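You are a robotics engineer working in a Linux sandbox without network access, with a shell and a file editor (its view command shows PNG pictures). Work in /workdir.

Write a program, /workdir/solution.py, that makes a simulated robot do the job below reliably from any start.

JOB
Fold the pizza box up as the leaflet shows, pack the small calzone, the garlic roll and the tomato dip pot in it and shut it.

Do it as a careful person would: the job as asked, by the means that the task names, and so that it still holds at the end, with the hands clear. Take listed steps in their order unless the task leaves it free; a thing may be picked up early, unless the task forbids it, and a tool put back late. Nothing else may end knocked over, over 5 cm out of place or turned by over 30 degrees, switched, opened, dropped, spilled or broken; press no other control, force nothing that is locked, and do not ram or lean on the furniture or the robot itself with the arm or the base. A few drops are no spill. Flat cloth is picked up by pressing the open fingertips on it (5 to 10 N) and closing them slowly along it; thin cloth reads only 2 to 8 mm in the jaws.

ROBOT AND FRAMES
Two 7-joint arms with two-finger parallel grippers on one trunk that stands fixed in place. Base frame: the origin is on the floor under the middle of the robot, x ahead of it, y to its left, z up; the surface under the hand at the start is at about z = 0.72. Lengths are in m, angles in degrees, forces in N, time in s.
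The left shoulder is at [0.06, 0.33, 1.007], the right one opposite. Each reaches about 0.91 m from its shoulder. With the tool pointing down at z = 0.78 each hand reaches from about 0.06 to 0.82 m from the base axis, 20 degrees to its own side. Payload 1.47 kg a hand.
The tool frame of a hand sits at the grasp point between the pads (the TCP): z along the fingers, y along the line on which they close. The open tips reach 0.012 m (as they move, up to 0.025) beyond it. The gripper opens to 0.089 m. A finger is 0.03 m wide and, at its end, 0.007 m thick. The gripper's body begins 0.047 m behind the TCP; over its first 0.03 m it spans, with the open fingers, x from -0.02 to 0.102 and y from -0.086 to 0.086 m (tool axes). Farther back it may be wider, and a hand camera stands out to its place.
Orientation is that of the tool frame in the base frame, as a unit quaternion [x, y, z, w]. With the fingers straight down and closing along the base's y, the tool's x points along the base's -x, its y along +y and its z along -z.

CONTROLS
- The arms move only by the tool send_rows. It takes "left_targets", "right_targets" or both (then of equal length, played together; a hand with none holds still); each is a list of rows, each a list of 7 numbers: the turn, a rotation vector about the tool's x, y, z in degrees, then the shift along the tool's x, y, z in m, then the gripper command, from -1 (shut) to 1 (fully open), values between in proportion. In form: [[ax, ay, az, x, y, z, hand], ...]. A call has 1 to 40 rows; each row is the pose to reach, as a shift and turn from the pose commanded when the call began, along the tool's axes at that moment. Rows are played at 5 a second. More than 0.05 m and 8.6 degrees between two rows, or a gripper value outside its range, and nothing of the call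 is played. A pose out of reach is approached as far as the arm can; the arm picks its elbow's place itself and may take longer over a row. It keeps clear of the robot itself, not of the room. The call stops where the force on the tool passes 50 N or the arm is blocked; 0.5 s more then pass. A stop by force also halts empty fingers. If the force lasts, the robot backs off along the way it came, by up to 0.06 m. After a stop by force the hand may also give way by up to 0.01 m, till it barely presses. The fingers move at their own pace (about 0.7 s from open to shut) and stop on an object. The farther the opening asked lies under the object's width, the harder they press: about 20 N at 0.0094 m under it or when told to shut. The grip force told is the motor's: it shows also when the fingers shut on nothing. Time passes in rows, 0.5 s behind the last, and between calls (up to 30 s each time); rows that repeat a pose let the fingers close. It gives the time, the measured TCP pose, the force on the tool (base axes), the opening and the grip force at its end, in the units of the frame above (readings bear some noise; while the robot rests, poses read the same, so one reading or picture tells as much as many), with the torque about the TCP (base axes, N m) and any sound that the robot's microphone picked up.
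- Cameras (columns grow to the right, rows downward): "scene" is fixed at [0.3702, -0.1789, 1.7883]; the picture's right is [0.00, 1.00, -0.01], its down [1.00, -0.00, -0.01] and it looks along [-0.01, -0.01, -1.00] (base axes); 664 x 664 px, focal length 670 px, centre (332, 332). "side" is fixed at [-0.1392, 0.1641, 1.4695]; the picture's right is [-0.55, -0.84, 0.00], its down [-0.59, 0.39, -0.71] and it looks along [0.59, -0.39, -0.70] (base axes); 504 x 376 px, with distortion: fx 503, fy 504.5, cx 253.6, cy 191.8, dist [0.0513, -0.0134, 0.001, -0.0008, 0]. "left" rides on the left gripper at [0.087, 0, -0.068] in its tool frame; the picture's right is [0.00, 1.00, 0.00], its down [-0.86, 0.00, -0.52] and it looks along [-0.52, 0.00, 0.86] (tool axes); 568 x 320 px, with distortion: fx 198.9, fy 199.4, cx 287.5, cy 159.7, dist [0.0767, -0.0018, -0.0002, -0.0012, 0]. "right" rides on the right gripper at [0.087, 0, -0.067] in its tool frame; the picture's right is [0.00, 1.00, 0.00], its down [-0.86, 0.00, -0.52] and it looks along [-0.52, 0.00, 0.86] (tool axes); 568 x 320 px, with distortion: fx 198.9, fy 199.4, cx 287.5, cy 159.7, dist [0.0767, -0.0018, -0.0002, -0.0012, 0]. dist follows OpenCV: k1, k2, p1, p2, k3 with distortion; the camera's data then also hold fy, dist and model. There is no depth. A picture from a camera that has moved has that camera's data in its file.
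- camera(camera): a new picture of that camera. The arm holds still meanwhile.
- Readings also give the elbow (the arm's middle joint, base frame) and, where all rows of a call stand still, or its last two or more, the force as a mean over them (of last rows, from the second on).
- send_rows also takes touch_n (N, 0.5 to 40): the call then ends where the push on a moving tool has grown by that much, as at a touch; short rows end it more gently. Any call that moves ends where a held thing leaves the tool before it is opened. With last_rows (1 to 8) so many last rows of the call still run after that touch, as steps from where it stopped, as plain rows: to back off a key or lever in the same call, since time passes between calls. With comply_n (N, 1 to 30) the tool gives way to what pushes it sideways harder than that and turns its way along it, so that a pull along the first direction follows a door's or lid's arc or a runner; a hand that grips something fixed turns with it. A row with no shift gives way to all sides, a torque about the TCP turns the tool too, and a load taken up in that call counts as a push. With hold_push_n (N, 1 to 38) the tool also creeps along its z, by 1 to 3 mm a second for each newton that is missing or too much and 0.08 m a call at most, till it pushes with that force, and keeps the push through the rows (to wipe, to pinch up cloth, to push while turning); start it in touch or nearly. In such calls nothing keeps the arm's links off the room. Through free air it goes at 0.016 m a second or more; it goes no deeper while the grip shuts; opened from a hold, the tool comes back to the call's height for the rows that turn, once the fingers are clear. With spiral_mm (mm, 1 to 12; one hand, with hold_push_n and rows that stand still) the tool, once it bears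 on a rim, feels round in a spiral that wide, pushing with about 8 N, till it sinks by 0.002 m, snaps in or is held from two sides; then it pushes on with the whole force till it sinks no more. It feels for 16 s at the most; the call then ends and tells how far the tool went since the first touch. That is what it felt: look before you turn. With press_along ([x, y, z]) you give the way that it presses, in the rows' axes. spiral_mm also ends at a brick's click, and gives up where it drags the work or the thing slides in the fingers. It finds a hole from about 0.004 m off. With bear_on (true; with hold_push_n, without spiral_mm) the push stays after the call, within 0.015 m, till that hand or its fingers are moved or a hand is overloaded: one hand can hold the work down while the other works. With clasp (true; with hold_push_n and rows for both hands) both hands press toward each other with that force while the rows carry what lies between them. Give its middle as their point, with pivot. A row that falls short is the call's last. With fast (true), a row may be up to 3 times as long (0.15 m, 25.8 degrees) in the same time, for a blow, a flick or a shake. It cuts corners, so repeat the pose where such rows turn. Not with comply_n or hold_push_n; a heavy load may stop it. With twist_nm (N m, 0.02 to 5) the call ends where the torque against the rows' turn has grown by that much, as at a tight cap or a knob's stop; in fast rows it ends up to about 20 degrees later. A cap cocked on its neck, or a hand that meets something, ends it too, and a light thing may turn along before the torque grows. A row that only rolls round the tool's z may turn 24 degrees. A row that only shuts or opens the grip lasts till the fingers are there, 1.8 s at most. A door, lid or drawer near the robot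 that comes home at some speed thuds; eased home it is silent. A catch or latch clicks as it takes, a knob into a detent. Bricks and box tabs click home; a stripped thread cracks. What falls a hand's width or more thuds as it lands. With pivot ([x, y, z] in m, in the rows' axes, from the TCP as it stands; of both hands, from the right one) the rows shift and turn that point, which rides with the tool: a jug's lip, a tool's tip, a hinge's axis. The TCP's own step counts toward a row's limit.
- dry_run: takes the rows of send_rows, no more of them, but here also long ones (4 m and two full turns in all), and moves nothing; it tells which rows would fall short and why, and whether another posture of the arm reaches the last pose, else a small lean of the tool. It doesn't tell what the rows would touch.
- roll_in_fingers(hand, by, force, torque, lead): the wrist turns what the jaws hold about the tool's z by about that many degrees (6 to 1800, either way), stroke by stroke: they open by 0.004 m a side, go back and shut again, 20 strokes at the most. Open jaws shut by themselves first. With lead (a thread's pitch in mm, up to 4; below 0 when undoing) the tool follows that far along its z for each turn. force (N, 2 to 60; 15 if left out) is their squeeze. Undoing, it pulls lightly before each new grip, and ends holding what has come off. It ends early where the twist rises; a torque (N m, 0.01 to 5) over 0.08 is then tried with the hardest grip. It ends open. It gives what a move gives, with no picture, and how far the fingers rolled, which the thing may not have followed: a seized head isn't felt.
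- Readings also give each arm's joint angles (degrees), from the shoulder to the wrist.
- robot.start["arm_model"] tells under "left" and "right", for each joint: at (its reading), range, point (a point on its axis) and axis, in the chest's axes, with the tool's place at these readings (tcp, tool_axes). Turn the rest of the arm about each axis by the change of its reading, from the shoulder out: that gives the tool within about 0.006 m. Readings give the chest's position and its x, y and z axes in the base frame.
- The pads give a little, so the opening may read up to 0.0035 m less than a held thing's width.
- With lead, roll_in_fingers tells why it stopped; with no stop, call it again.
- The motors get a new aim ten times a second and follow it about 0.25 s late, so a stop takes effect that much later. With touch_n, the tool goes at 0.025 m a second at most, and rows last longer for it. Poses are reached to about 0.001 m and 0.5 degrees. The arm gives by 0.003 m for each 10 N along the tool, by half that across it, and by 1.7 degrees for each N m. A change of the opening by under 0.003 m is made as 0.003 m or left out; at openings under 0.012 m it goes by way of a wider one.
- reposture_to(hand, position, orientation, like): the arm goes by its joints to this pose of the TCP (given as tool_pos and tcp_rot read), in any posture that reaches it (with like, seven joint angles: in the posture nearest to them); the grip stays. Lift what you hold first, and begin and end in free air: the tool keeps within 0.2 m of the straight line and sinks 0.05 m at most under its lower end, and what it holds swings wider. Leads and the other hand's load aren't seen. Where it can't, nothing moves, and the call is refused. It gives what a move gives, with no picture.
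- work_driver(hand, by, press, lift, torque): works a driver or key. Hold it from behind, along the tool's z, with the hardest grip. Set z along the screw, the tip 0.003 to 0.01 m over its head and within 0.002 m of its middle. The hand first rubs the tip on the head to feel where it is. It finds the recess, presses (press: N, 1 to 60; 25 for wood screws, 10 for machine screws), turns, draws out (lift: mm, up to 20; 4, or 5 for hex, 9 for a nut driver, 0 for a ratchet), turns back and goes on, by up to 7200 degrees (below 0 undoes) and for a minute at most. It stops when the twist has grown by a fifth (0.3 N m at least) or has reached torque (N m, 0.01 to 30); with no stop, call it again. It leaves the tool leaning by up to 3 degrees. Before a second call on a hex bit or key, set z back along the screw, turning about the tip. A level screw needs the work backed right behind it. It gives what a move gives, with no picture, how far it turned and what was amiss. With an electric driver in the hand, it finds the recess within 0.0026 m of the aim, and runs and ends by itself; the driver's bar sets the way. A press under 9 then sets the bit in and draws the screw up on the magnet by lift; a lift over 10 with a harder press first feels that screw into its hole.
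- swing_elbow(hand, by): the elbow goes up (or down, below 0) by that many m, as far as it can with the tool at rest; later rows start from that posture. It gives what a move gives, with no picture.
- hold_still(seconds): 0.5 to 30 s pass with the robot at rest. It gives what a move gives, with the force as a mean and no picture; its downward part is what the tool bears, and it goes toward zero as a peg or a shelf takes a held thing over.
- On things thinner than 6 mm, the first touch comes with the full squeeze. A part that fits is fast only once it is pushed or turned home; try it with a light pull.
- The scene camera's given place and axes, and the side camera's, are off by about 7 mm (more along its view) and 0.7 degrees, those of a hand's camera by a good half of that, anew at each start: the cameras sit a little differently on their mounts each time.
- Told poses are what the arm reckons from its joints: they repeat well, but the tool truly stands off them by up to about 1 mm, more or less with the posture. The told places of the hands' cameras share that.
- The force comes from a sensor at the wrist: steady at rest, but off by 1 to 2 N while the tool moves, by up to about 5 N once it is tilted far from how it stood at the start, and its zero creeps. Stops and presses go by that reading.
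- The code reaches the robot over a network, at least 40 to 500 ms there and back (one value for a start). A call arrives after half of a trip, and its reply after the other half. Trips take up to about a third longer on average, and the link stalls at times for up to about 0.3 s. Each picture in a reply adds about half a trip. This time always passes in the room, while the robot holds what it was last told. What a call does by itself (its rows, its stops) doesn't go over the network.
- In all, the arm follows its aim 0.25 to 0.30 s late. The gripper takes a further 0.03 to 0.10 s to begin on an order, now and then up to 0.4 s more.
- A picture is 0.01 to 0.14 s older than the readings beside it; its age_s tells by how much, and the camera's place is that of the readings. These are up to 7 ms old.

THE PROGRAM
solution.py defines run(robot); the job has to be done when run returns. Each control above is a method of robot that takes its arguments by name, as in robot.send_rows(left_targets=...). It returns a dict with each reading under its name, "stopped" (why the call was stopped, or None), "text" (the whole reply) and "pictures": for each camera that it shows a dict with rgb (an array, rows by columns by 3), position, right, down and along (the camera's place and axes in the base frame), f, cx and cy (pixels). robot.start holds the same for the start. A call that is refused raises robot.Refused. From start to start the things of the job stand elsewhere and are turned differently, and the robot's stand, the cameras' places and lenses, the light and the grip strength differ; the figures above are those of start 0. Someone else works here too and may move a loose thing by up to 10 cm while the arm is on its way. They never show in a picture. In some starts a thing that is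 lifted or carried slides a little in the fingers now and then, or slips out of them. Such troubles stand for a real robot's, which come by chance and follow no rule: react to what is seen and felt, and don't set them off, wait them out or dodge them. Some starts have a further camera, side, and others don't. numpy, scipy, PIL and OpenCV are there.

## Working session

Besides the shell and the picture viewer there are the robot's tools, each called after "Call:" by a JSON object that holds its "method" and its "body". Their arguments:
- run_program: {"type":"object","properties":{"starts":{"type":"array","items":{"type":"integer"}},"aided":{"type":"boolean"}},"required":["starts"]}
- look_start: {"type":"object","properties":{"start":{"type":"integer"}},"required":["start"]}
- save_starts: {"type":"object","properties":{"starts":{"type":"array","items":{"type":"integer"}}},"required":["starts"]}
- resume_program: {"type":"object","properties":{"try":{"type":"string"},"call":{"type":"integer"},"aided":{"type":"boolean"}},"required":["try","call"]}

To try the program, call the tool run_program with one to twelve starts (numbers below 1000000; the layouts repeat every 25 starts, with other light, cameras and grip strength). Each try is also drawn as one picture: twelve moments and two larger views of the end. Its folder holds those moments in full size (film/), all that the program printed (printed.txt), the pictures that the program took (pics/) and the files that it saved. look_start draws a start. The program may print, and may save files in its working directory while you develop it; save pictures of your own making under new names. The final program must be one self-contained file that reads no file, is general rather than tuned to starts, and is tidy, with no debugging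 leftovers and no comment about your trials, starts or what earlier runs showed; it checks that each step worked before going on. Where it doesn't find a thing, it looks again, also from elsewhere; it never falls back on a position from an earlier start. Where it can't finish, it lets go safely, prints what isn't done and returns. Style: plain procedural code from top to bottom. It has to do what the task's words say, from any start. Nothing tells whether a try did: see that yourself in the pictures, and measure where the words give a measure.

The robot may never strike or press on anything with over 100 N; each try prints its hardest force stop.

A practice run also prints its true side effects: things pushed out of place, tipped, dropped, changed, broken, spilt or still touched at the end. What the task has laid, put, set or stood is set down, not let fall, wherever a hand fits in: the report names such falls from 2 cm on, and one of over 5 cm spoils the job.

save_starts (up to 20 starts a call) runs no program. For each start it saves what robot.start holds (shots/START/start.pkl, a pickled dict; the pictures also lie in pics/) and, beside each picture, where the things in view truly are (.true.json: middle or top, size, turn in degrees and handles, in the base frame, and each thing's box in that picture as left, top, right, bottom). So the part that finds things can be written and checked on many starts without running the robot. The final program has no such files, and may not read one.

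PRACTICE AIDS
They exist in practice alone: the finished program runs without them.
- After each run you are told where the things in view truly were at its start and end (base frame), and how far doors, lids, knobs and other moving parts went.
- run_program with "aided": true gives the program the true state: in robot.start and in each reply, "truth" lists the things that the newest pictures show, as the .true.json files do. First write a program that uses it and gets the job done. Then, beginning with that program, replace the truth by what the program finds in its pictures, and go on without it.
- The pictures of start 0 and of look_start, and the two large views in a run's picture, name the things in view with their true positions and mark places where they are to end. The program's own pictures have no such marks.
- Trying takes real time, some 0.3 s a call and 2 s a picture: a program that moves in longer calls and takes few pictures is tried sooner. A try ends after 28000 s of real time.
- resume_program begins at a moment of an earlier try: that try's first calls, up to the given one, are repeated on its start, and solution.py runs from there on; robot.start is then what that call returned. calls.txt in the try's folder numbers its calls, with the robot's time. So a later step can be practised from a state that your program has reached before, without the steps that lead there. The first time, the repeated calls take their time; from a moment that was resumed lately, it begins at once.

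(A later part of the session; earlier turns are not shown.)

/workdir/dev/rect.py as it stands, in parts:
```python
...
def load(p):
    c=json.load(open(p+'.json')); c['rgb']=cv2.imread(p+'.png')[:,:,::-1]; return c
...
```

```bash
cd /workdir; ls; ls dev runs | head -80
```

```text
dev
pics
runs
shots
solution.py
start0
dev:
a.png
b.png
core.py
devaid.py
e1.py
e2.py
e3.py
e4.py
e5.py
e6.py
lib.py
m1.png
m2.png
main.py
maps.py
mk.sh
mk2.sh
mont.py
parts.py
rect.py
show.py
stages.py
steps.py

runs:
003_start0
004_start0
005_start0
006_start0
007_start0
008_start0
009_start0
010_start0
011_start0
012_start0
013_start0
014_start0
015_start0
016_start0
017_start0
018_start0
019_start0
020_start0
021_start0
022_start0
023_start0
024_start0
025_start0
026_start0
027_start0
028_start0
029_start0
030_start0
```

```bash
cd /workdir/dev; cat core.py devaid.py
```

```text
import re

import numpy as np
from scipy.spatial.transform import Rotation as Rot

TABLE_Z = 0.72
CARD = 0.003
SHOULDER = {"left": np.array([0.06, 0.33]), "right": np.array([0.06, -0.33])}
SIDE = {"left": 1, "right": -1}
OTHER = {"left": "right", "right": "left"}
FULL_OPEN = 0.0888
HALF_FINGER = 0.015
UP = np.array([0.0, 0.0, 1.0])
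S = {}


class Trouble(Exception):
    pass


def turn(axis, degrees):
    return Rot.from_rotvec(np.asarray(axis, float) * degrees, degrees=True)


def flat(degrees):
    a = np.radians(degrees)
    return np.array([np.cos(a), np.sin(a), 0.0])


def heading_of(v):
    return np.degrees(np.arctan2(v[1], v[0]))


def wrap(degrees):
    return (degrees + 180) % 360 - 180


def tip_length(opening):
    return np.sqrt(0.0533 ** 2 - (opening / 2 - 0.0097) ** 2) - 0.0283


def box_turn(box=None):
    return turn(UP, (S["box"] if box is None else box)[2])


def to_base(point, box=None):
    box = S["box"] if box is None else box
    return np.array([box[0], box[1], TABLE_Z]) + box_turn(box).apply(point)


def to_box(point):
    return box_turn().inv().apply(np.asarray(point) - [S["box"][0], S["box"][1], TABLE_Z])


def hand_turn(heading, lean=0.0, toward=0.0):
    """Fingers down, the camera's side toward heading, the wrist leaning toward `toward`."""
    return turn(flat(toward + 90), lean) * turn(UP, heading) * turn([1, 0, 0], 180)


def tip_pose(point, rot, opening, x=0.0, y=0.0, box=None):
    """The pose that puts the point (x, y) of the fingertips' plane at a point of the box frame."""
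    rot = box_turn(box) * rot
    return to_base(point, box) - rot.apply([x, y, tip_length(opening)]), rot, opening


def measured(hand):
    reply = S["reply"]
    return np.array(reply[hand + "_tool_pos"]), Rot.from_quat(reply[hand + "_tcp_rot"])


def force(hand):
    return box_turn().inv().apply(S["reply"][hand + "_ft_force"])


def sync(hand, stopped=False):
    pos, rot = measured(hand)
    _, aim, opening = S[hand]
    S[hand] = pos, rot if stopped or (aim.inv() * rot).magnitude() > 0.012 else aim, opening


def rows_through(hand, poses, step):
    pos, rot, opening = S[hand]
    rows = []
    for pose in poses:
        spin = (rot.inv() * pose[1]).as_rotvec(degrees=True)
        count = int(max(np.linalg.norm(pose[0] - pos) / step, np.linalg.norm(spin) / 8) + 0.999) or 1
        for share in np.arange(1, count + 1) / count:
            rows.append((pos + (pose[0] - pos) * share, rot * turn(spin, share), pose[2]))
        pos, rot, opening = pose
    return rows


def move(left=None, right=None, step=0.04, **options):
    """Leads the hands through lists of (position, turn, opening); tells whether a touch ended the move."""
    rows = {hand: rows_through(hand, poses, step) for hand, poses in (("left", left), ("right", right)) if poses}
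    count = max(len(r) for r in rows.values())
    first = 0
    while first < count:
        targets, last = {}, {}
        for hand, r in rows.items():
            pos, rot, _ = S[hand]
            part = [r[min(i, len(r) - 1)] for i in range(first, min(first + 40, count))]
            targets[hand + "_targets"] = [
                [*(rot.inv() * q).as_rotvec(degrees=True).tolist(), *rot.inv().apply(p - pos).tolist(),
                 float(np.clip(2 * w / FULL_OPEN - 1, -1, 1))] for p, q, w in part]
            last[hand] = part[-1]
        reply = S["reply"] = S["robot"].send_rows(**targets, **options)
        S.update(last)
        dev_after(reply, rows)
        why = reply["stopped"] or ("out of reach" if "out of reach" in reply["text"] else None)
        if not why:
            first += 40
            continue
        for hand in SIDE:
            if hand in rows or "limit" in why:
                sync(hand, stopped=hand in rows)
        if "left the tool" in why:
            first += max(int(re.search(r"row (\d+)", why).group(1)) - 2, 1)
        elif "touch_n" in options and "limit" not in why and "reach" not in why:
            return True
        else:
            raise Trouble("a move was cut short: " + why)
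    return False


def move_one(hand, poses, **options):
    return move(**{hand: poses}, **options)


def shifted(hand, by, opening=None):
    pos, rot, now = S[hand]
    return pos + by, rot, now if opening is None else opening


def rise(hand, height):
    pos = S[hand][0]
    if pos[2] < TABLE_Z + height - 0.005:
        move_one(hand, [shifted(hand, UP * (TABLE_Z + height - pos[2]))], step=0.03)
    sync(hand)


def wrist_roll(hand, pos, rot):
    """The camera's heading, counted from the line that runs from the shoulder to the hand."""
    return wrap(heading_of(rot.apply([1, 0, 0])) - heading_of(pos[:2] - SHOULDER[hand]))


def travel(hand, pose, height=0.16):
    """Up, across and down to a pose, turning the way that the wrist allows."""
    rise(hand, height)
    pos, rot, _ = S[hand]
    goal = pose[0].copy()
    goal[2] = max(goal[2], TABLE_Z + height)
    h0, h1 = (heading_of(r.apply([1, 0, 0])) for r in (rot, pose[1]))
    rolled = wrist_roll(hand, goal, pose[1]) - wrist_roll(hand, pos, rot)
    spin = rolled + wrap(h1 - h0 - rolled)
    rest = (rot.inv() * turn(UP, -spin) * pose[1]).as_rotvec(degrees=True)
    count = int(max(np.linalg.norm(goal - pos) / 0.045, (abs(spin) + np.linalg.norm(rest)) / 8)) + 1
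    way = [(pos + (goal - pos) * s, turn(UP, spin * s) * rot * turn(rest, s), pose[2])
           for s in np.arange(1, count + 1) / count]
    move_one(hand, way + [pose], step=0.046)
    sync(hand)


def reposture(hand, pos, rot):
    bearing = heading_of(pos[:2] - SHOULDER[hand])
    like = [-SIDE[hand] * bearing, -10, 0, 110, 0, 70, SIDE[hand] * wrist_roll(hand, pos, rot)]
    S["reply"] = S["robot"].reposture_to(hand=hand, position=pos.tolist(), orientation=rot.as_quat().tolist(),
                                        like=[float(a) for a in like])
    S[hand] = (*measured(hand), S[hand][2])

# ---- development aids
np.set_printoptions(precision=4, suppress=True, linewidth=200)
T = {}; LAST={}
def dev_after(r, rows=()):
    t = r.get('truth') or []
    S['seen'] = [x['name'] for x in t]
    for x in t: T[x['name']] = x
    for l in r['text'].split('\n'):
        if not l.startswith(('stops so far','time_s','left_','right_','chest','left joints','right joints','truth','taken')) and 'changed by as much' not in l: print('   !', l[:230])
def angles():
    ch=[n for n in sorted(S['seen']) if 'now' in T[n] and abs(T[n]['now']-LAST.get(n,0))>0.9]
    for n in ch: LAST[n]=T[n]['now']
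    return ' '.join(f"{n[10:].replace('left ','L').replace('right ','R').replace(' ','')}={T[n]['now']:.0f}" for n in ch)
def rd(tag, h=None):
    s=''
    if h:
        p,R=measured(h); s=f"{(to_box(p+R.apply([0,0,tip_length(S['reply'][h+'_width'])]))*1000).round(0)} F{force(h).round(1)} w{S['reply'][h+'_width']*1000:.1f}"
    print(tag, s, angles())
def shot(c):
    r=S['robot'].camera(camera=c); dev_after(r); return r['pictures'][c]
def true_box(cams=('scene',)):
    for c in cams+('side','left','right'):
        shot(c)
        if 'pizza box' in S['seen']: break
    b=T['pizza box']; c=np.array(b['centre'][:2]); yaw=wrap(b['yaw']-180)
    v=[]
    for n,p in (('back wall',(0,-.1065)),('front wall',(0,.1066)),('left side',(.1015,0)),('right side',(-.1015,0))):
        n='pizza box '+n
        if n in S['seen']: v.append(wrap(heading_of(np.array(T[n]['pivot'][:2])-c)-heading_of(p)-yaw))
    S['box']=np.array([*c,yaw+(np.clip(np.mean(v),-.5,.5) if v else 0)])
    print('box',S['box'].round(3),angles())
def begin(robot):
    S['robot']=robot; S['reply']=robot.start; dev_after(robot.start)
    for h in SIDE: S[h]=(*measured(h),robot.start[h+'_width'])
```

```bash
cd /workdir/dev; cat steps.py stages.py main.py mk2.sh show.py rect.py
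```

```text
def park(hand):
    travel(hand, (np.array([0.36, SIDE[hand] * 0.52, TABLE_Z + 0.30]), hand_turn(0), S[hand][2]), 0.2)


def holder_pose(hand, x, y, z, lean=30):
    """Leaning back toward its own side, the hand rests on the lower corner of its shut fingertips."""
    rot = hand_turn(-90 * SIDE[hand], lean, 90 * SIDE[hand])
    return tip_pose([x, y, z], rot, 0.0, x=-HALF_FINGER)


def press_to(hand, wanted, rest):
    """Leans on what the hand touches until it pushes with the force wanted (box axes)."""
    for _ in range(8):
        lack = np.asarray(wanted) + force(hand) - rest
        if np.abs(lack).max() < 2:
            return
        move_one(hand, [shifted(hand, box_turn().apply(np.clip(lack * [0.0003, 0.0003, 0.0005], -0.005, 0.005)))] * 2)
    print("the card could not be held down")


def hold_down(hand, x, y, brace=(0, 0), push=20, **shape):
    travel(hand, holder_pose(hand, x, y, 0.07, **shape))
    move_one(hand, [holder_pose(hand, x, y, CARD + 0.004, **shape)] * 2, step=0.02)
    S[hand, "rest"], S[hand, "above"] = force(hand), S[hand]
    move_one(hand, [holder_pose(hand, x, y, CARD - 0.001, **shape)], step=0.002)
    press_to(hand, [*brace, -push], S[hand, "rest"])
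    rd('held', hand)


def let_go(hand):
    move_one(hand, [S[hand, "above"]], step=0.004)
    rise(hand, 0.12)


def slide_box(goal, spots=(0.13, -0.27)):
    start = S["box"].copy()
    spot = dict(zip(SIDE, spots))
    def over(hand, z, box=None):
        return tip_pose([0, spot[hand], z], hand_turn(0), 0.0, box=box)
    for hand in SIDE:
        travel(hand, over(hand, 0.06))
    move(**{h: [over(h, CARD + 0.002)] for h in SIDE}, step=0.02)
    change = np.asarray(goal) - start
    count = int(max(np.linalg.norm(change[:2]) / 0.01, abs(change[2]) / 2)) + 1
    shares = [0] * 6 + [(i + 1) / count for i in range(count)] + [1] * 2
    move(**{h: [over(h, CARD + 0.002, start + change * s) for s in shares] for h in SIDE}, hold_push_n=10)
    rd('slid', 'left'); rd('slid', 'right')
    move(**{h: [shifted(h, UP * 0.07)] for h in SIDE}, step=0.02)
    for hand in SIDE:
        sync(hand)


def flap_pose(hinge, out, heading, reach, z, lead=0.0, lift=0.0):
    """Both fingers' narrow faces stand `reach` outside a crease, the second finger's tip at height z.
    The first finger is `lead` nearer to the crease and `lift` higher."""
    opening, half = 0.05, 0.0285
    o, t = flat(out), flat(out + 90)
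    rot = turn(UP, -np.degrees(lead / (2 * half))) * turn(o, -np.degrees(lift / (2 * half))) * hand_turn(heading)
    facing = np.sign(o @ flat(heading))
    point = np.array([*hinge, z]) + o * reach + t * half
    return tip_pose(point, rot, opening, x=-facing * HALF_FINGER, y=-facing * half)


def catch_edge(hand, hinge, out, heading, length):
    """Gets one fingertip lower than the edge of a flat panel; returns how far the push is aimed inside the edge."""
    def at(reach, z, lead, lift):
        return flap_pose(hinge, out, heading, reach, z, lead, lift)
    travel(hand, at(length - 0.025, 0.06, 0.003, -0.001))
    move_one(hand, [at(length - 0.025, CARD + 0.005, 0.003, -0.001)] * 2, step=0.02)
    sync(hand)
    rest = force(hand)
    move_one(hand, [at(length - 0.025, CARD - 0.001, 0.003, -0.001)] * 2, step=0.002)
    table = measured(hand)[0][2] - at(length - 0.025, CARD + 0.001, 0.003, -0.001)[0][2]
    rd(f'card {table:.4f}', hand)
    z = table + 0.001
    move_one(hand, [at(length - 0.025, 0.008, 0.003, -0.001), at(length + 0.011, 0.008, 0.003, -0.001)], step=0.02)
    move_one(hand, [at(length + 0.011, z, 0.003, -0.001)] * 2, step=0.003)
    rd('down', hand)
    reach, push = length + 0.007, 0.0
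    while push < 8:
        reach -= np.clip((9.5 - push) * 0.0004, 0.0008, 0.003)
        if reach < length - 0.016:
            raise Trouble("the panel's edge was not felt")
        move_one(hand, [at(reach, z, 0.003, -0.001)] * 2)
        push = (force(hand) - rest) @ flat(out)
    rd(f'edge {reach-length:.4f}', hand)
    z = table + 0.0005
    move_one(hand, [at(reach, z, 0.003, 0.002), at(reach, z, 0.003, 0.004), at(reach - 0.0005, z, 0.003, 0.0055),
                    at(reach - 0.002, z, 0.001, 0.0055), at(reach - 0.004, z, -0.001, 0.0055),
                    at(reach - 0.004, z, -0.004, 0.0055)])
    rd('swap', hand)
    return length - reach + 0.005


def dwell(seconds):
    S["reply"] = S["robot"].hold_still(seconds=seconds)


def fold_flap(hand, hinge, out, heading, length, angle):
    preload = catch_edge(hand, hinge, out, heading, length)
    def arc(a):
        c, s = np.cos(np.radians(a)), np.sin(np.radians(a))
        level = np.interp(a, [25, 50], [1, 0])
        if a <= 90:
            reach = length * c - np.interp(a, [25, 60], [preload, 0.002])
            z = length * s - np.interp(a, [20, 50, 90], [0.005, 0.005, 0.011])
        else:
            r = length - np.interp(a, [90, 140], [0.011, 0.008])
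            reach, z = r * c - 0.002 * s, r * s + 0.002 * c
        return flap_pose(hinge, out, heading, reach, z, -0.004 * level, 0.003 * level)
    pace = 0.0034 / length
    move_one(hand, [arc(a) for a in np.arange(np.degrees(0.01 / length), 56, np.degrees(pace))]); rd('arc', hand)
    move_one(hand, [arc(a) for a in np.linspace(60, angle, int((angle - 60) / 5) + 1)])
    dwell(4); rd('over', hand)
    if angle > 120:
        for _ in range(3):
            high = measured(hand)[0][2] - arc(angle)[0][2] - 0.0035
            if high < 0.001 or np.linalg.norm(force(hand)) > 25:
                break
            move_one(hand, [shifted(hand, -UP * min(high, 0.003))])
            dwell(4); rd('more', hand)
        dwell(2)
    move_one(hand, [arc(a) for a in range(angle - 10, 49, -10)]); rd('back', hand)
    return arc


def fold_ear(hand, end, side, angle=150):
    """Sweeps the shut fingers round the upright crease of one ear, leading with one corner."""
    hinge = np.array([side * 0.103, end * 0.1032, 0.0])
    rot = hand_turn(0, 22 if end < 0 else 10, 90 * end)
    corners = rot.apply([[x, y, 0] for x in (-HALF_FINGER, HALF_FINGER) for y in (-0.007, 0.007)])
    def at(a, z=0.009):
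        c, s = np.cos(np.radians(a)), np.sin(np.radians(a))
        along, out = np.array([-side * s, end * c, 0]), np.array([side * c, end * s, 0])
        weight = np.exp(-(corners @ out) / 0.003)
        lead = weight @ corners / weight.sum()
        place = hinge + along * (0.039 - lead @ along) + out * (0.0015 - (corners @ out).min())
        return tip_pose(place + UP * z, rot, 0.0)
    travel(hand, at(-90, 0.08), 0.1)
    move_one(hand, [at(-90)] + [at(a) for a in range(-75, 31, 15)], step=0.02); rd('ear 30',hand)
    move_one(hand, [at(a) for a in range(40, angle + 1, 10)], step=0.02)
    dwell(6); rd('ear over', hand)
    move_one(hand, [at(a) for a in range(angle - 10, 59, -20)] + [at(60, 0.09)], step=0.02); rd('ear back', hand)


def roll_pose(angle):
    """The shut fingertips bear on the inner wall, which stands `angle` past upright on the raised front wall."""
    top = np.radians(min(angle * 0.6, 90))
    hinge = np.array([0.1066 - 0.0066 * np.sin(top), 0.0496 + 0.0066 * np.cos(top)])
    c, s = np.cos(np.radians(angle)), np.sin(np.radians(angle))
    twist = np.interp(angle, [105, 150], [0, 90])
    depth = 0.007 * np.cos(np.radians(twist)) + HALF_FINGER * np.sin(np.radians(twist))
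    reach, depth = (0.036, -depth) if angle <= 90 else (np.interp(angle, [90, 120, 155], [0.026, 0.036, 0.047]), depth)
    y, z = hinge + reach * np.array([-s, c]) + 0.0015 * np.array([c, s])
    y += np.interp(angle, [30, 60, 120, 160], [0, 0.007, 0.007, 0])
    return tip_pose([0, y - depth, max(z, CARD + 0.0015)], hand_turn(twist), 0.0)


def right_wall(hand, side):
    def at(x, z=0.03):
        return tip_pose([side * x, 0.06, z], hand_turn(90), 0.0)
    travel(hand, at(0.135, 0.09), 0.1)
    move_one(hand, [at(0.135), at(0.118)], step=0.02)
    move_one(hand, [at(0.109)] * 3, step=0.003); rd('righted', hand)
    move_one(hand, [at(0.135), at(0.135, 0.09)], step=0.01); rd('let go', hand)

def sides():
    hold_down('left',0.035,0.01,brace=(-4,0)); true_box()
    reposture('right',np.array([0.26,-0.42,0.95]),hand_turn(170))
    fold_flap('right',(-0.1015,0),180,180,0.048,158)
    travel('right',(np.array([0.30,-0.48,0.95]),hand_turn(100),0.05))
    let_go('left'); true_box()
    hold_down('left',-0.035,0.01,brace=(4,0))
    travel('right',(np.array([0.58,-0.42,0.95]),hand_turn(0),0.05))
    true_box()
    fold_flap('right',(0.1015,0),0,0,0.048,158)
    rise('right',0.12)

def ears():
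    travel('right',(np.array([0.50,-0.48,0.92]),hand_turn(0),0.0),0.12)
    let_go('left'); true_box()
    hold_down('left',0.0,0.05); true_box()
    fold_ear('right',-1,1); fold_ear('right',-1,-1)
    let_go('left')
    travel('left',(np.array([0.45,0.0,0.92]),hand_turn(0),0.0)); true_box()
    hold_down('right',0.0,-0.07,brace=(0,3)); true_box()
    fold_ear('left',1,1); fold_ear('left',1,-1)
    travel('left',(np.array([0.40,0.05,0.92]),hand_turn(90),0.0)); true_box()

def front():
    fold_flap('left',(0,0.1066),90,90,0.1004,95)
    travel('left',(to_base([0,0.22,0.2]),hand_turn(0),0.0)); true_box()

def roll():
    move_one('left',[tip_pose([0,0.2,0.075],hand_turn(0),0)],step=0.02)
    move_one('left',[tip_pose([0,0.14,0.085],hand_turn(0),0),roll_pose(10)],step=0.008); rd(10,'left')
    for a in range(30,181,15):
        move_one('left',[roll_pose(a-7),roll_pose(a)],step=0.004); rd(a,'left')
        if np.linalg.norm(force('left'))>28: break
    for i in range(10):
        move_one('left',[shifted('left',box_turn().apply([0,0.002,-0.0005]))]*2); rd('push','left')
        if np.linalg.norm(force('left'))>20: break
    dwell(3); rd('hold','right')
    shot('left'); shot('scene');shot('right')
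    move_one('left',[roll_pose(b) for b in range(a-10,min(a-20,120),-20)]+[shifted('left',to_base([0,-.04,0.07])-to_base([0,0,0]))],step=0.01); rd('open','left')
    rise('left',0.16); true_box()

def run(robot):
    begin(robot); true_box()
    press_to('right',[0,-5,-36],np.zeros(3)); rd('hold','right')
    move_one('left',[tip_pose([0,0.2,0.075],hand_turn(0),0)],step=0.02)
    move_one('left',[tip_pose([0,0.15,0.075],hand_turn(0),0),tip_pose([0,0.125,0.085],hand_turn(0),0),roll_pose(10)],step=0.008); rd(10,'left')
    move_one('left',[roll_pose(a) for a in range(15,106,6)],step=0.004); rd(105,'left')
    for a in range(120,166,15):
        move_one('left',[roll_pose(a-7),roll_pose(a)],step=0.004); rd(a,'left')
    for i in range(16):
        move_one('left',[shifted('left',box_turn().apply([0,0.003,0.0]))]*2); rd('push','left')
        if np.linalg.norm(force('left'))>36: break
    dwell(3); rd('hold','right'); rd('hold','left')
    shot('left'); shot('scene');shot('right')
    move_one('left',[roll_pose(160),shifted('left',to_base([0,-.06,0.0])-to_base([0,0,0])),shifted('left',to_base([0,-.06,0.08])-to_base([0,0,0]))],step=0.01); rd('open','left')
    rise('left',0.16); true_box()
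#!/bin/bash
cd /workdir/dev; cat core.py devaid.py steps.py stages.py ${1:-main.py} > ../solution.py
import sys,cv2,numpy as np,glob
run=sys.argv[1]; fs=sorted(glob.glob(f'/workdir/runs/{run}_*/pics/*.png'))
sel=[f for f in fs if any(k in f.split('/')[-1] for k in sys.argv[2].split(','))]
n=int(sys.argv[3]) if len(sys.argv)>3 else 6
sel=sel[-n:]; cols=int(sys.argv[4]) if len(sys.argv)>4 else 2
ims=[]
for f in sel:
    im=cv2.imread(f); h,w=im.shape[:2]; s=min(640/w,400/h) ; im=cv2.resize(im,None,fx=s,fy=s,interpolation=cv2.INTER_CUBIC)
    c=np.zeros((400,640,3),np.uint8); c[:im.shape[0],:im.shape[1]]=im[:400,:640]; cv2.putText(c,f.split('/')[-1],(5,20),0,.6,(0,255,255),2); ims.append(c)
while len(ims)%cols: ims.append(ims[0]*0)
cv2.imwrite('/workdir/dev/b.png',np.vstack([np.hstack(ims[i:i+cols]) for i in range(0,len(ims),cols)]))
import json,cv2,numpy as np
def load(p):
    c=json.load(open(p+'.json')); c['rgb']=cv2.imread(p+'.png')[:,:,::-1]; return c
def proj(c,P):
    d=P-np.array(c['position']); z=d@np.array(c['along']); x=d@np.array(c['right'])/z; y=d@np.array(c['down'])/z
    if 'dist' in c:
        k1,k2,p1,p2,k3=c['dist']; r=x*x+y*y; k=1+k1*r+k2*r*r+k3*r**3
        x,y=x*k+2*p1*x*y+p2*(r+2*x*x), y*k+p1*(r+2*y*y)+2*p2*x*y
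    return np.stack([c['f']*x+c['cx'],c.get('fy',c['f'])*y+c['cy']],-1)
def rect(c,ctr,yaw,xr,yr,res,z=0.723):
    xs=np.arange(xr[1],xr[0],-res); ys=np.arange(yr[1],yr[0],-res)
    X,Y=np.meshgrid(xs,ys,indexing='ij'); a=np.radians(yaw)
    P=np.stack([ctr[0]+X*np.cos(a)-Y*np.sin(a),ctr[1]+X*np.sin(a)+Y*np.cos(a),X*0+z],-1)
    uv=proj(c,P).astype(np.float32)
    return cv2.remap(np.ascontiguousarray(c['rgb']),uv[...,0]-.5,uv[...,1]-.5,cv2.INTER_CUBIC)
if __name__=='__main__':
    ims=[rect(load('runs/003_start0/pics/'+n),[0.404,-0.229],-14.2,(-.17,.17),(-.42,.23),.0004) for n in ['013_right','015_right','017_right']]
    im=ims[0].copy(); im[:,:600]=ims[1][:,:600]; im[:,750:]=ims[2][:,750:]
    cv2.imwrite('dev/a.png',im[:,:,::-1])
```

```bash
cd /workdir; tail -12 runs/030_start0/calls.txt; ls runs/030_start0 runs/030_start0/film; cat runs/030_start0/printed.txt | tail -50
```

```text
164 310.1 s send_rows
165 311.1 s send_rows
166 312.1 s send_rows
167 313.1 s send_rows
168 314.1 s send_rows
169 317.6 s hold_still
170 317.7 s camera
171 317.8 s camera
172 317.9 s camera
173 322.3 s send_rows
174 323.3 s send_rows
175 323.4 s camera
runs/030_start0:
calls.txt
film
film.png
pics
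printed.txt
solution.py

runs/030_start0/film:
00_275s.png
01_278s.png
02_278s.png
03_294s.png
04_294s.png
05_309s.png
06_309s.png
07_318s.png
08_318s.png
09_323s.png
10_323s.png
11_323s.png
box [ 0.389 -0.246 -0.135] frontwall=50 innerwall=1 Lbackear=89 Lfrontear=89 Lside=86 Rbackear=89 Rfrontear=88 Rside=88 walltop=1
hold [  1. -58.  10.] F[-0.4  3.1 36.6] w0.0 
10 [ -0. 108.  92.] F[1.2 1.3 1.5] w0.0 frontwall=82 innerwall=10 walltop=14
105 [ 0. 70. 49.] F[-0.3  2.6  4.9] w0.0 frontwall=91 innerwall=16 Lfrontear=94 Lside=88 Rfrontear=91 walltop=79
120 [ 1. 60. 39.] F[ 1.5 -0.7  4.3] w0.0 Lside=90 Rside=90 walltop=94
135 [ 2. 56. 28.] F[ 2.1 -2.1  4.9] w0.0 innerwall=28 Lfrontear=93 Rfrontear=90 walltop=98
150 [-0. 60. 14.] F[ 1.  -2.   3.8] w0.0 innerwall=48 Lfrontear=92
165 [-1. 66.  9.] F[ 0.1 -4.8  3.3] w0.0 innerwall=58 Lfrontear=91
push [-1. 68.  9.] F[ 0.5 -6.7  3. ] w0.0 frontwall=89 innerwall=62 Lfrontear=90 walltop=97
push [-1. 68.  9.] F[  2.1 -10.7   0.3] w0.0 
push [-1. 69. 10.] F[  2.8 -15.1   0. ] w0.0 innerwall=63
push [-2. 70. 11.] F[  1.4 -17.2   0.6] w0.0 walltop=96
push [-2. 73. 12.] F[  0.6 -14.9   3.2] w0.0 innerwall=65 walltop=95
push [-3. 74. 12.] F[  0.8 -19.    2.2] w0.0 
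push [-3. 76. 13.] F[  1.2 -20.5   1.2] w0.0 innerwall=68 walltop=93
push [-3. 79. 14.] F[ -0.2 -18.3   4. ] w0.0 innerwall=77 walltop=86
push [-4. 81. 14.] F[  1.3 -21.8   2.9] w0.0 innerwall=84 walltop=82
push [-3. 82. 15.] F[  0.1 -22.7   3.5] w0.0 innerwall=89 walltop=79
push [-4. 85. 15.] F[  0.1 -23.5   2.9] w0.0 innerwall=96 walltop=74
push [-4. 88. 15.] F[  0.6 -24.2   3.2] w0.0 innerwall=104 walltop=71
push [-4. 90. 14.] F[  1.1 -26.4   1.8] w0.0 frontwall=90 innerwall=108
push [-5. 92. 14.] F[  0.6 -27.7   1.7] w0.0 
push [-5. 94. 14.] F[  0.6 -30.4   0.3] w0.0 
push [-5. 97. 14.] F[ -0.5 -28.6   2.3] w0.0 walltop=70
hold [ -2. -49.  10.] F[-0.1 18.7 34.2] w0.0 
hold [-5. 98. 14.] F[  0.4 -29.1   1.2] w0.0 
   ! heard: click, click
open [ 0. 59. 84.] F[-0.2  0.2  0.3] w0.0 innerwall=98 walltop=81
box [ 0.388 -0.237 -0.417] 
```

View /workdir/start0/pics/000_scene.png

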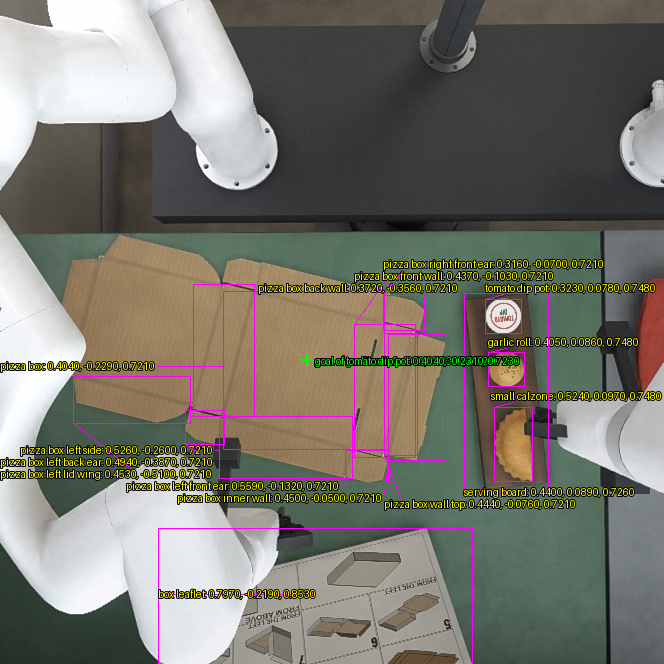

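View /workdir/dev/a.png

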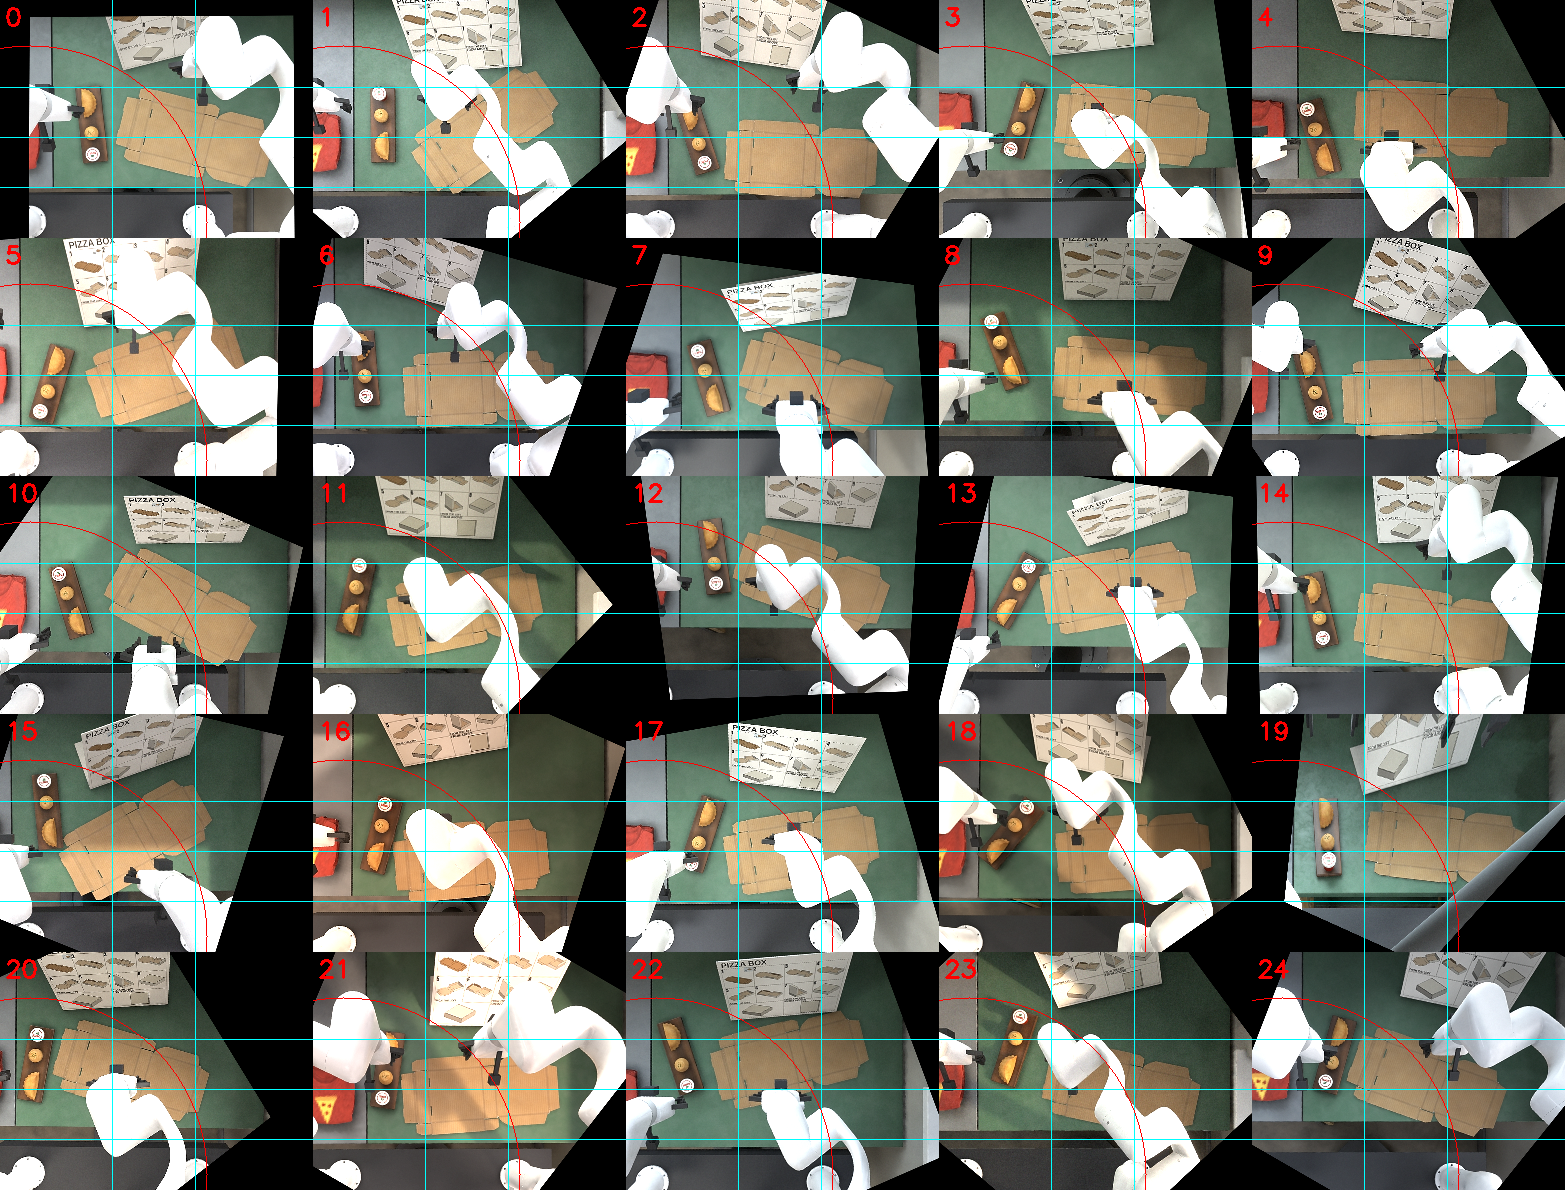

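```bash
cd /workdir; python3 -c "
import json
for t in json.load(open('shots/0/pics/000_scene.true.json'))['things']: print(t)
" | cut -c1-700
```

```text
{'name': 'pizza box', 'centre': [0.404, -0.229, 0.721], 'size': [0.203, 0.213, 0.003], 'yaw': 166.0, 'tilt': 0, 'foot_top_z': [0.72, 0.723], 'box': [223, 291, 384, 449]}
{'name': 'small calzone', 'centre': [0.524, 0.097, 0.748], 'size': [0.054, 0.116, 0.032], 'yaw': -84.0, 'tilt': 0, 'foot_top_z': [0.732, 0.764], 'box': [494, 407, 532, 481]}
{'name': 'pizza box inside', 'top': [0.404, -0.231, 0.723], 'size': [0.176, 0.176], 'yaw': 166.0}
{'name': 'garlic roll', 'centre': [0.405, 0.086, 0.748], 'size': [0.054, 0.054, 0.033], 'yaw': 96.0, 'tilt': 0, 'foot_top_z': [0.732, 0.765], 'box': [488, 352, 524, 386]}
{'name': 'tomato dip pot', 'centre': [0.323, 0.078, 0.748], 'size': [0.053, 0.053, 0.032], 'yaw': -84.0, 'tilt': 0, 'foot_top_z': [0.732, 0.764], 'box': [485, 299, 521, 333]}
{'name': 'pizza box left side', 'centre': [0.526, -0.26, 0.721], 'moves': 'turns', 'axis': [-0.25, -0.97, 0.0], 'pivot': [0.503, -0.254, 0.721], 'now': 0.0, 'shut_open': [90.0, 0.0], 'box': [219, 416, 352, 478]}
{'name': 'serving board', 'centre': [0.44, 0.089, 0.726], 'size': [0.1, 0.3, 0.012], 'yaw': -84.0, 'tilt': 0, 'foot_top_z': [0.72, 0.732], 'box': [464, 293, 548, 489]}
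{'name': 'box leaflet', 'centre': [0.797, -0.219, 0.853], 'size': [0.42, 0.193, 0.265], 'yaw': -76.0, 'tilt': 0, 'foot_top_z': [0.72, 0.985], 'box': [158, 528, 472, 664]}
{'name': 'pizza box left back ear', 'centre': [0.494, -0.387, 0.721], 'handles': [[0.479, -0.404, 0.721]], 'moves': 'turns', 'axis': [-0.97, 0.25, 0.0], 'pivot': [0.501, -0.361, 0.721], 'now': 0.0, 'shut_open': [90.0, 0.0], 'box': [185, 410, 224, 444]}
{'name': 'pizza box left front ear', 'centre': [0.559, -0.132, 0.721], 'handles': [[0.555, -0.108, 0.721]], 'moves': 'turns', 'axis': [0.97, -0.25, 0.0], 'pivot': [0.552, -0.161, 0.721], 'now': -0.0, 'shut_open': [90.0, 0.0], 'box': [345, 450, 388, 483]}
{'name': 'pizza box inner wall', 'centre': [0.45, -0.05, 0.721], 'handles': [[0.454, -0.035, 0.721]], 'moves': 'turns', 'axis': [0.97, -0.25, 0.0], 'pivot': [0.444, -0.073, 0.721], 'now': 0.0, 'shut_open': [90.0, 0.0], 'box': [388, 334, 445, 460]}
{'name': 'pizza box back wall', 'centre': [0.372, -0.356, 0.721], 'moves': 'turns', 'axis': [-0.97, 0.25, 0.0], 'pivot': [0.378, -0.333, 0.721], 'now': 0.0, 'shut_open': [90.0, 0.0], 'box': [193, 284, 254, 416]}
{'name': 'pizza box wall top', 'centre': [0.444, -0.076, 0.721], 'moves': 'turns', 'axis': [0.97, -0.25, 0.0], 'pivot': [0.443, -0.08, 0.721], 'now': -0.0, 'shut_open': [90.0, 0.0], 'box': [384, 333, 417, 455]}
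{'name': 'pizza box front wall', 'centre': [0.437, -0.103, 0.721], 'moves': 'turns', 'axis': [0.97, -0.25, 0.0], 'pivot': [0.431, -0.126, 0.721], 'now': -0.0, 'shut_open': [90.0, 0.0], 'box': [354, 324, 415, 457]}
{'name': 'pizza box right front ear', 'centre': [0.316, -0.07, 0.721], 'handles': [[0.325, -0.049, 0.721]], 'moves': 'turns', 'axis': [0.97, -0.25, 0.0], 'pivot': [0.308, -0.098, 0.721], 'now': -0.0, 'shut_open': [90.0, 0.0], 'box': [383, 295, 424, 330]}
{'name': 'pizza box left lid wing', 'centre': [0.453, -0.51, 0.721], 'handles': [[0.463, -0.523, 0.721]], 'moves': 'turns', 'axis': [-0.25, -0.97, 0.0], 'pivot': [0.435, -0.502, 0.721], 'now': 0.0, 'shut_open': [90.0, 0.0], 'box': [73, 376, 190, 423]}
```

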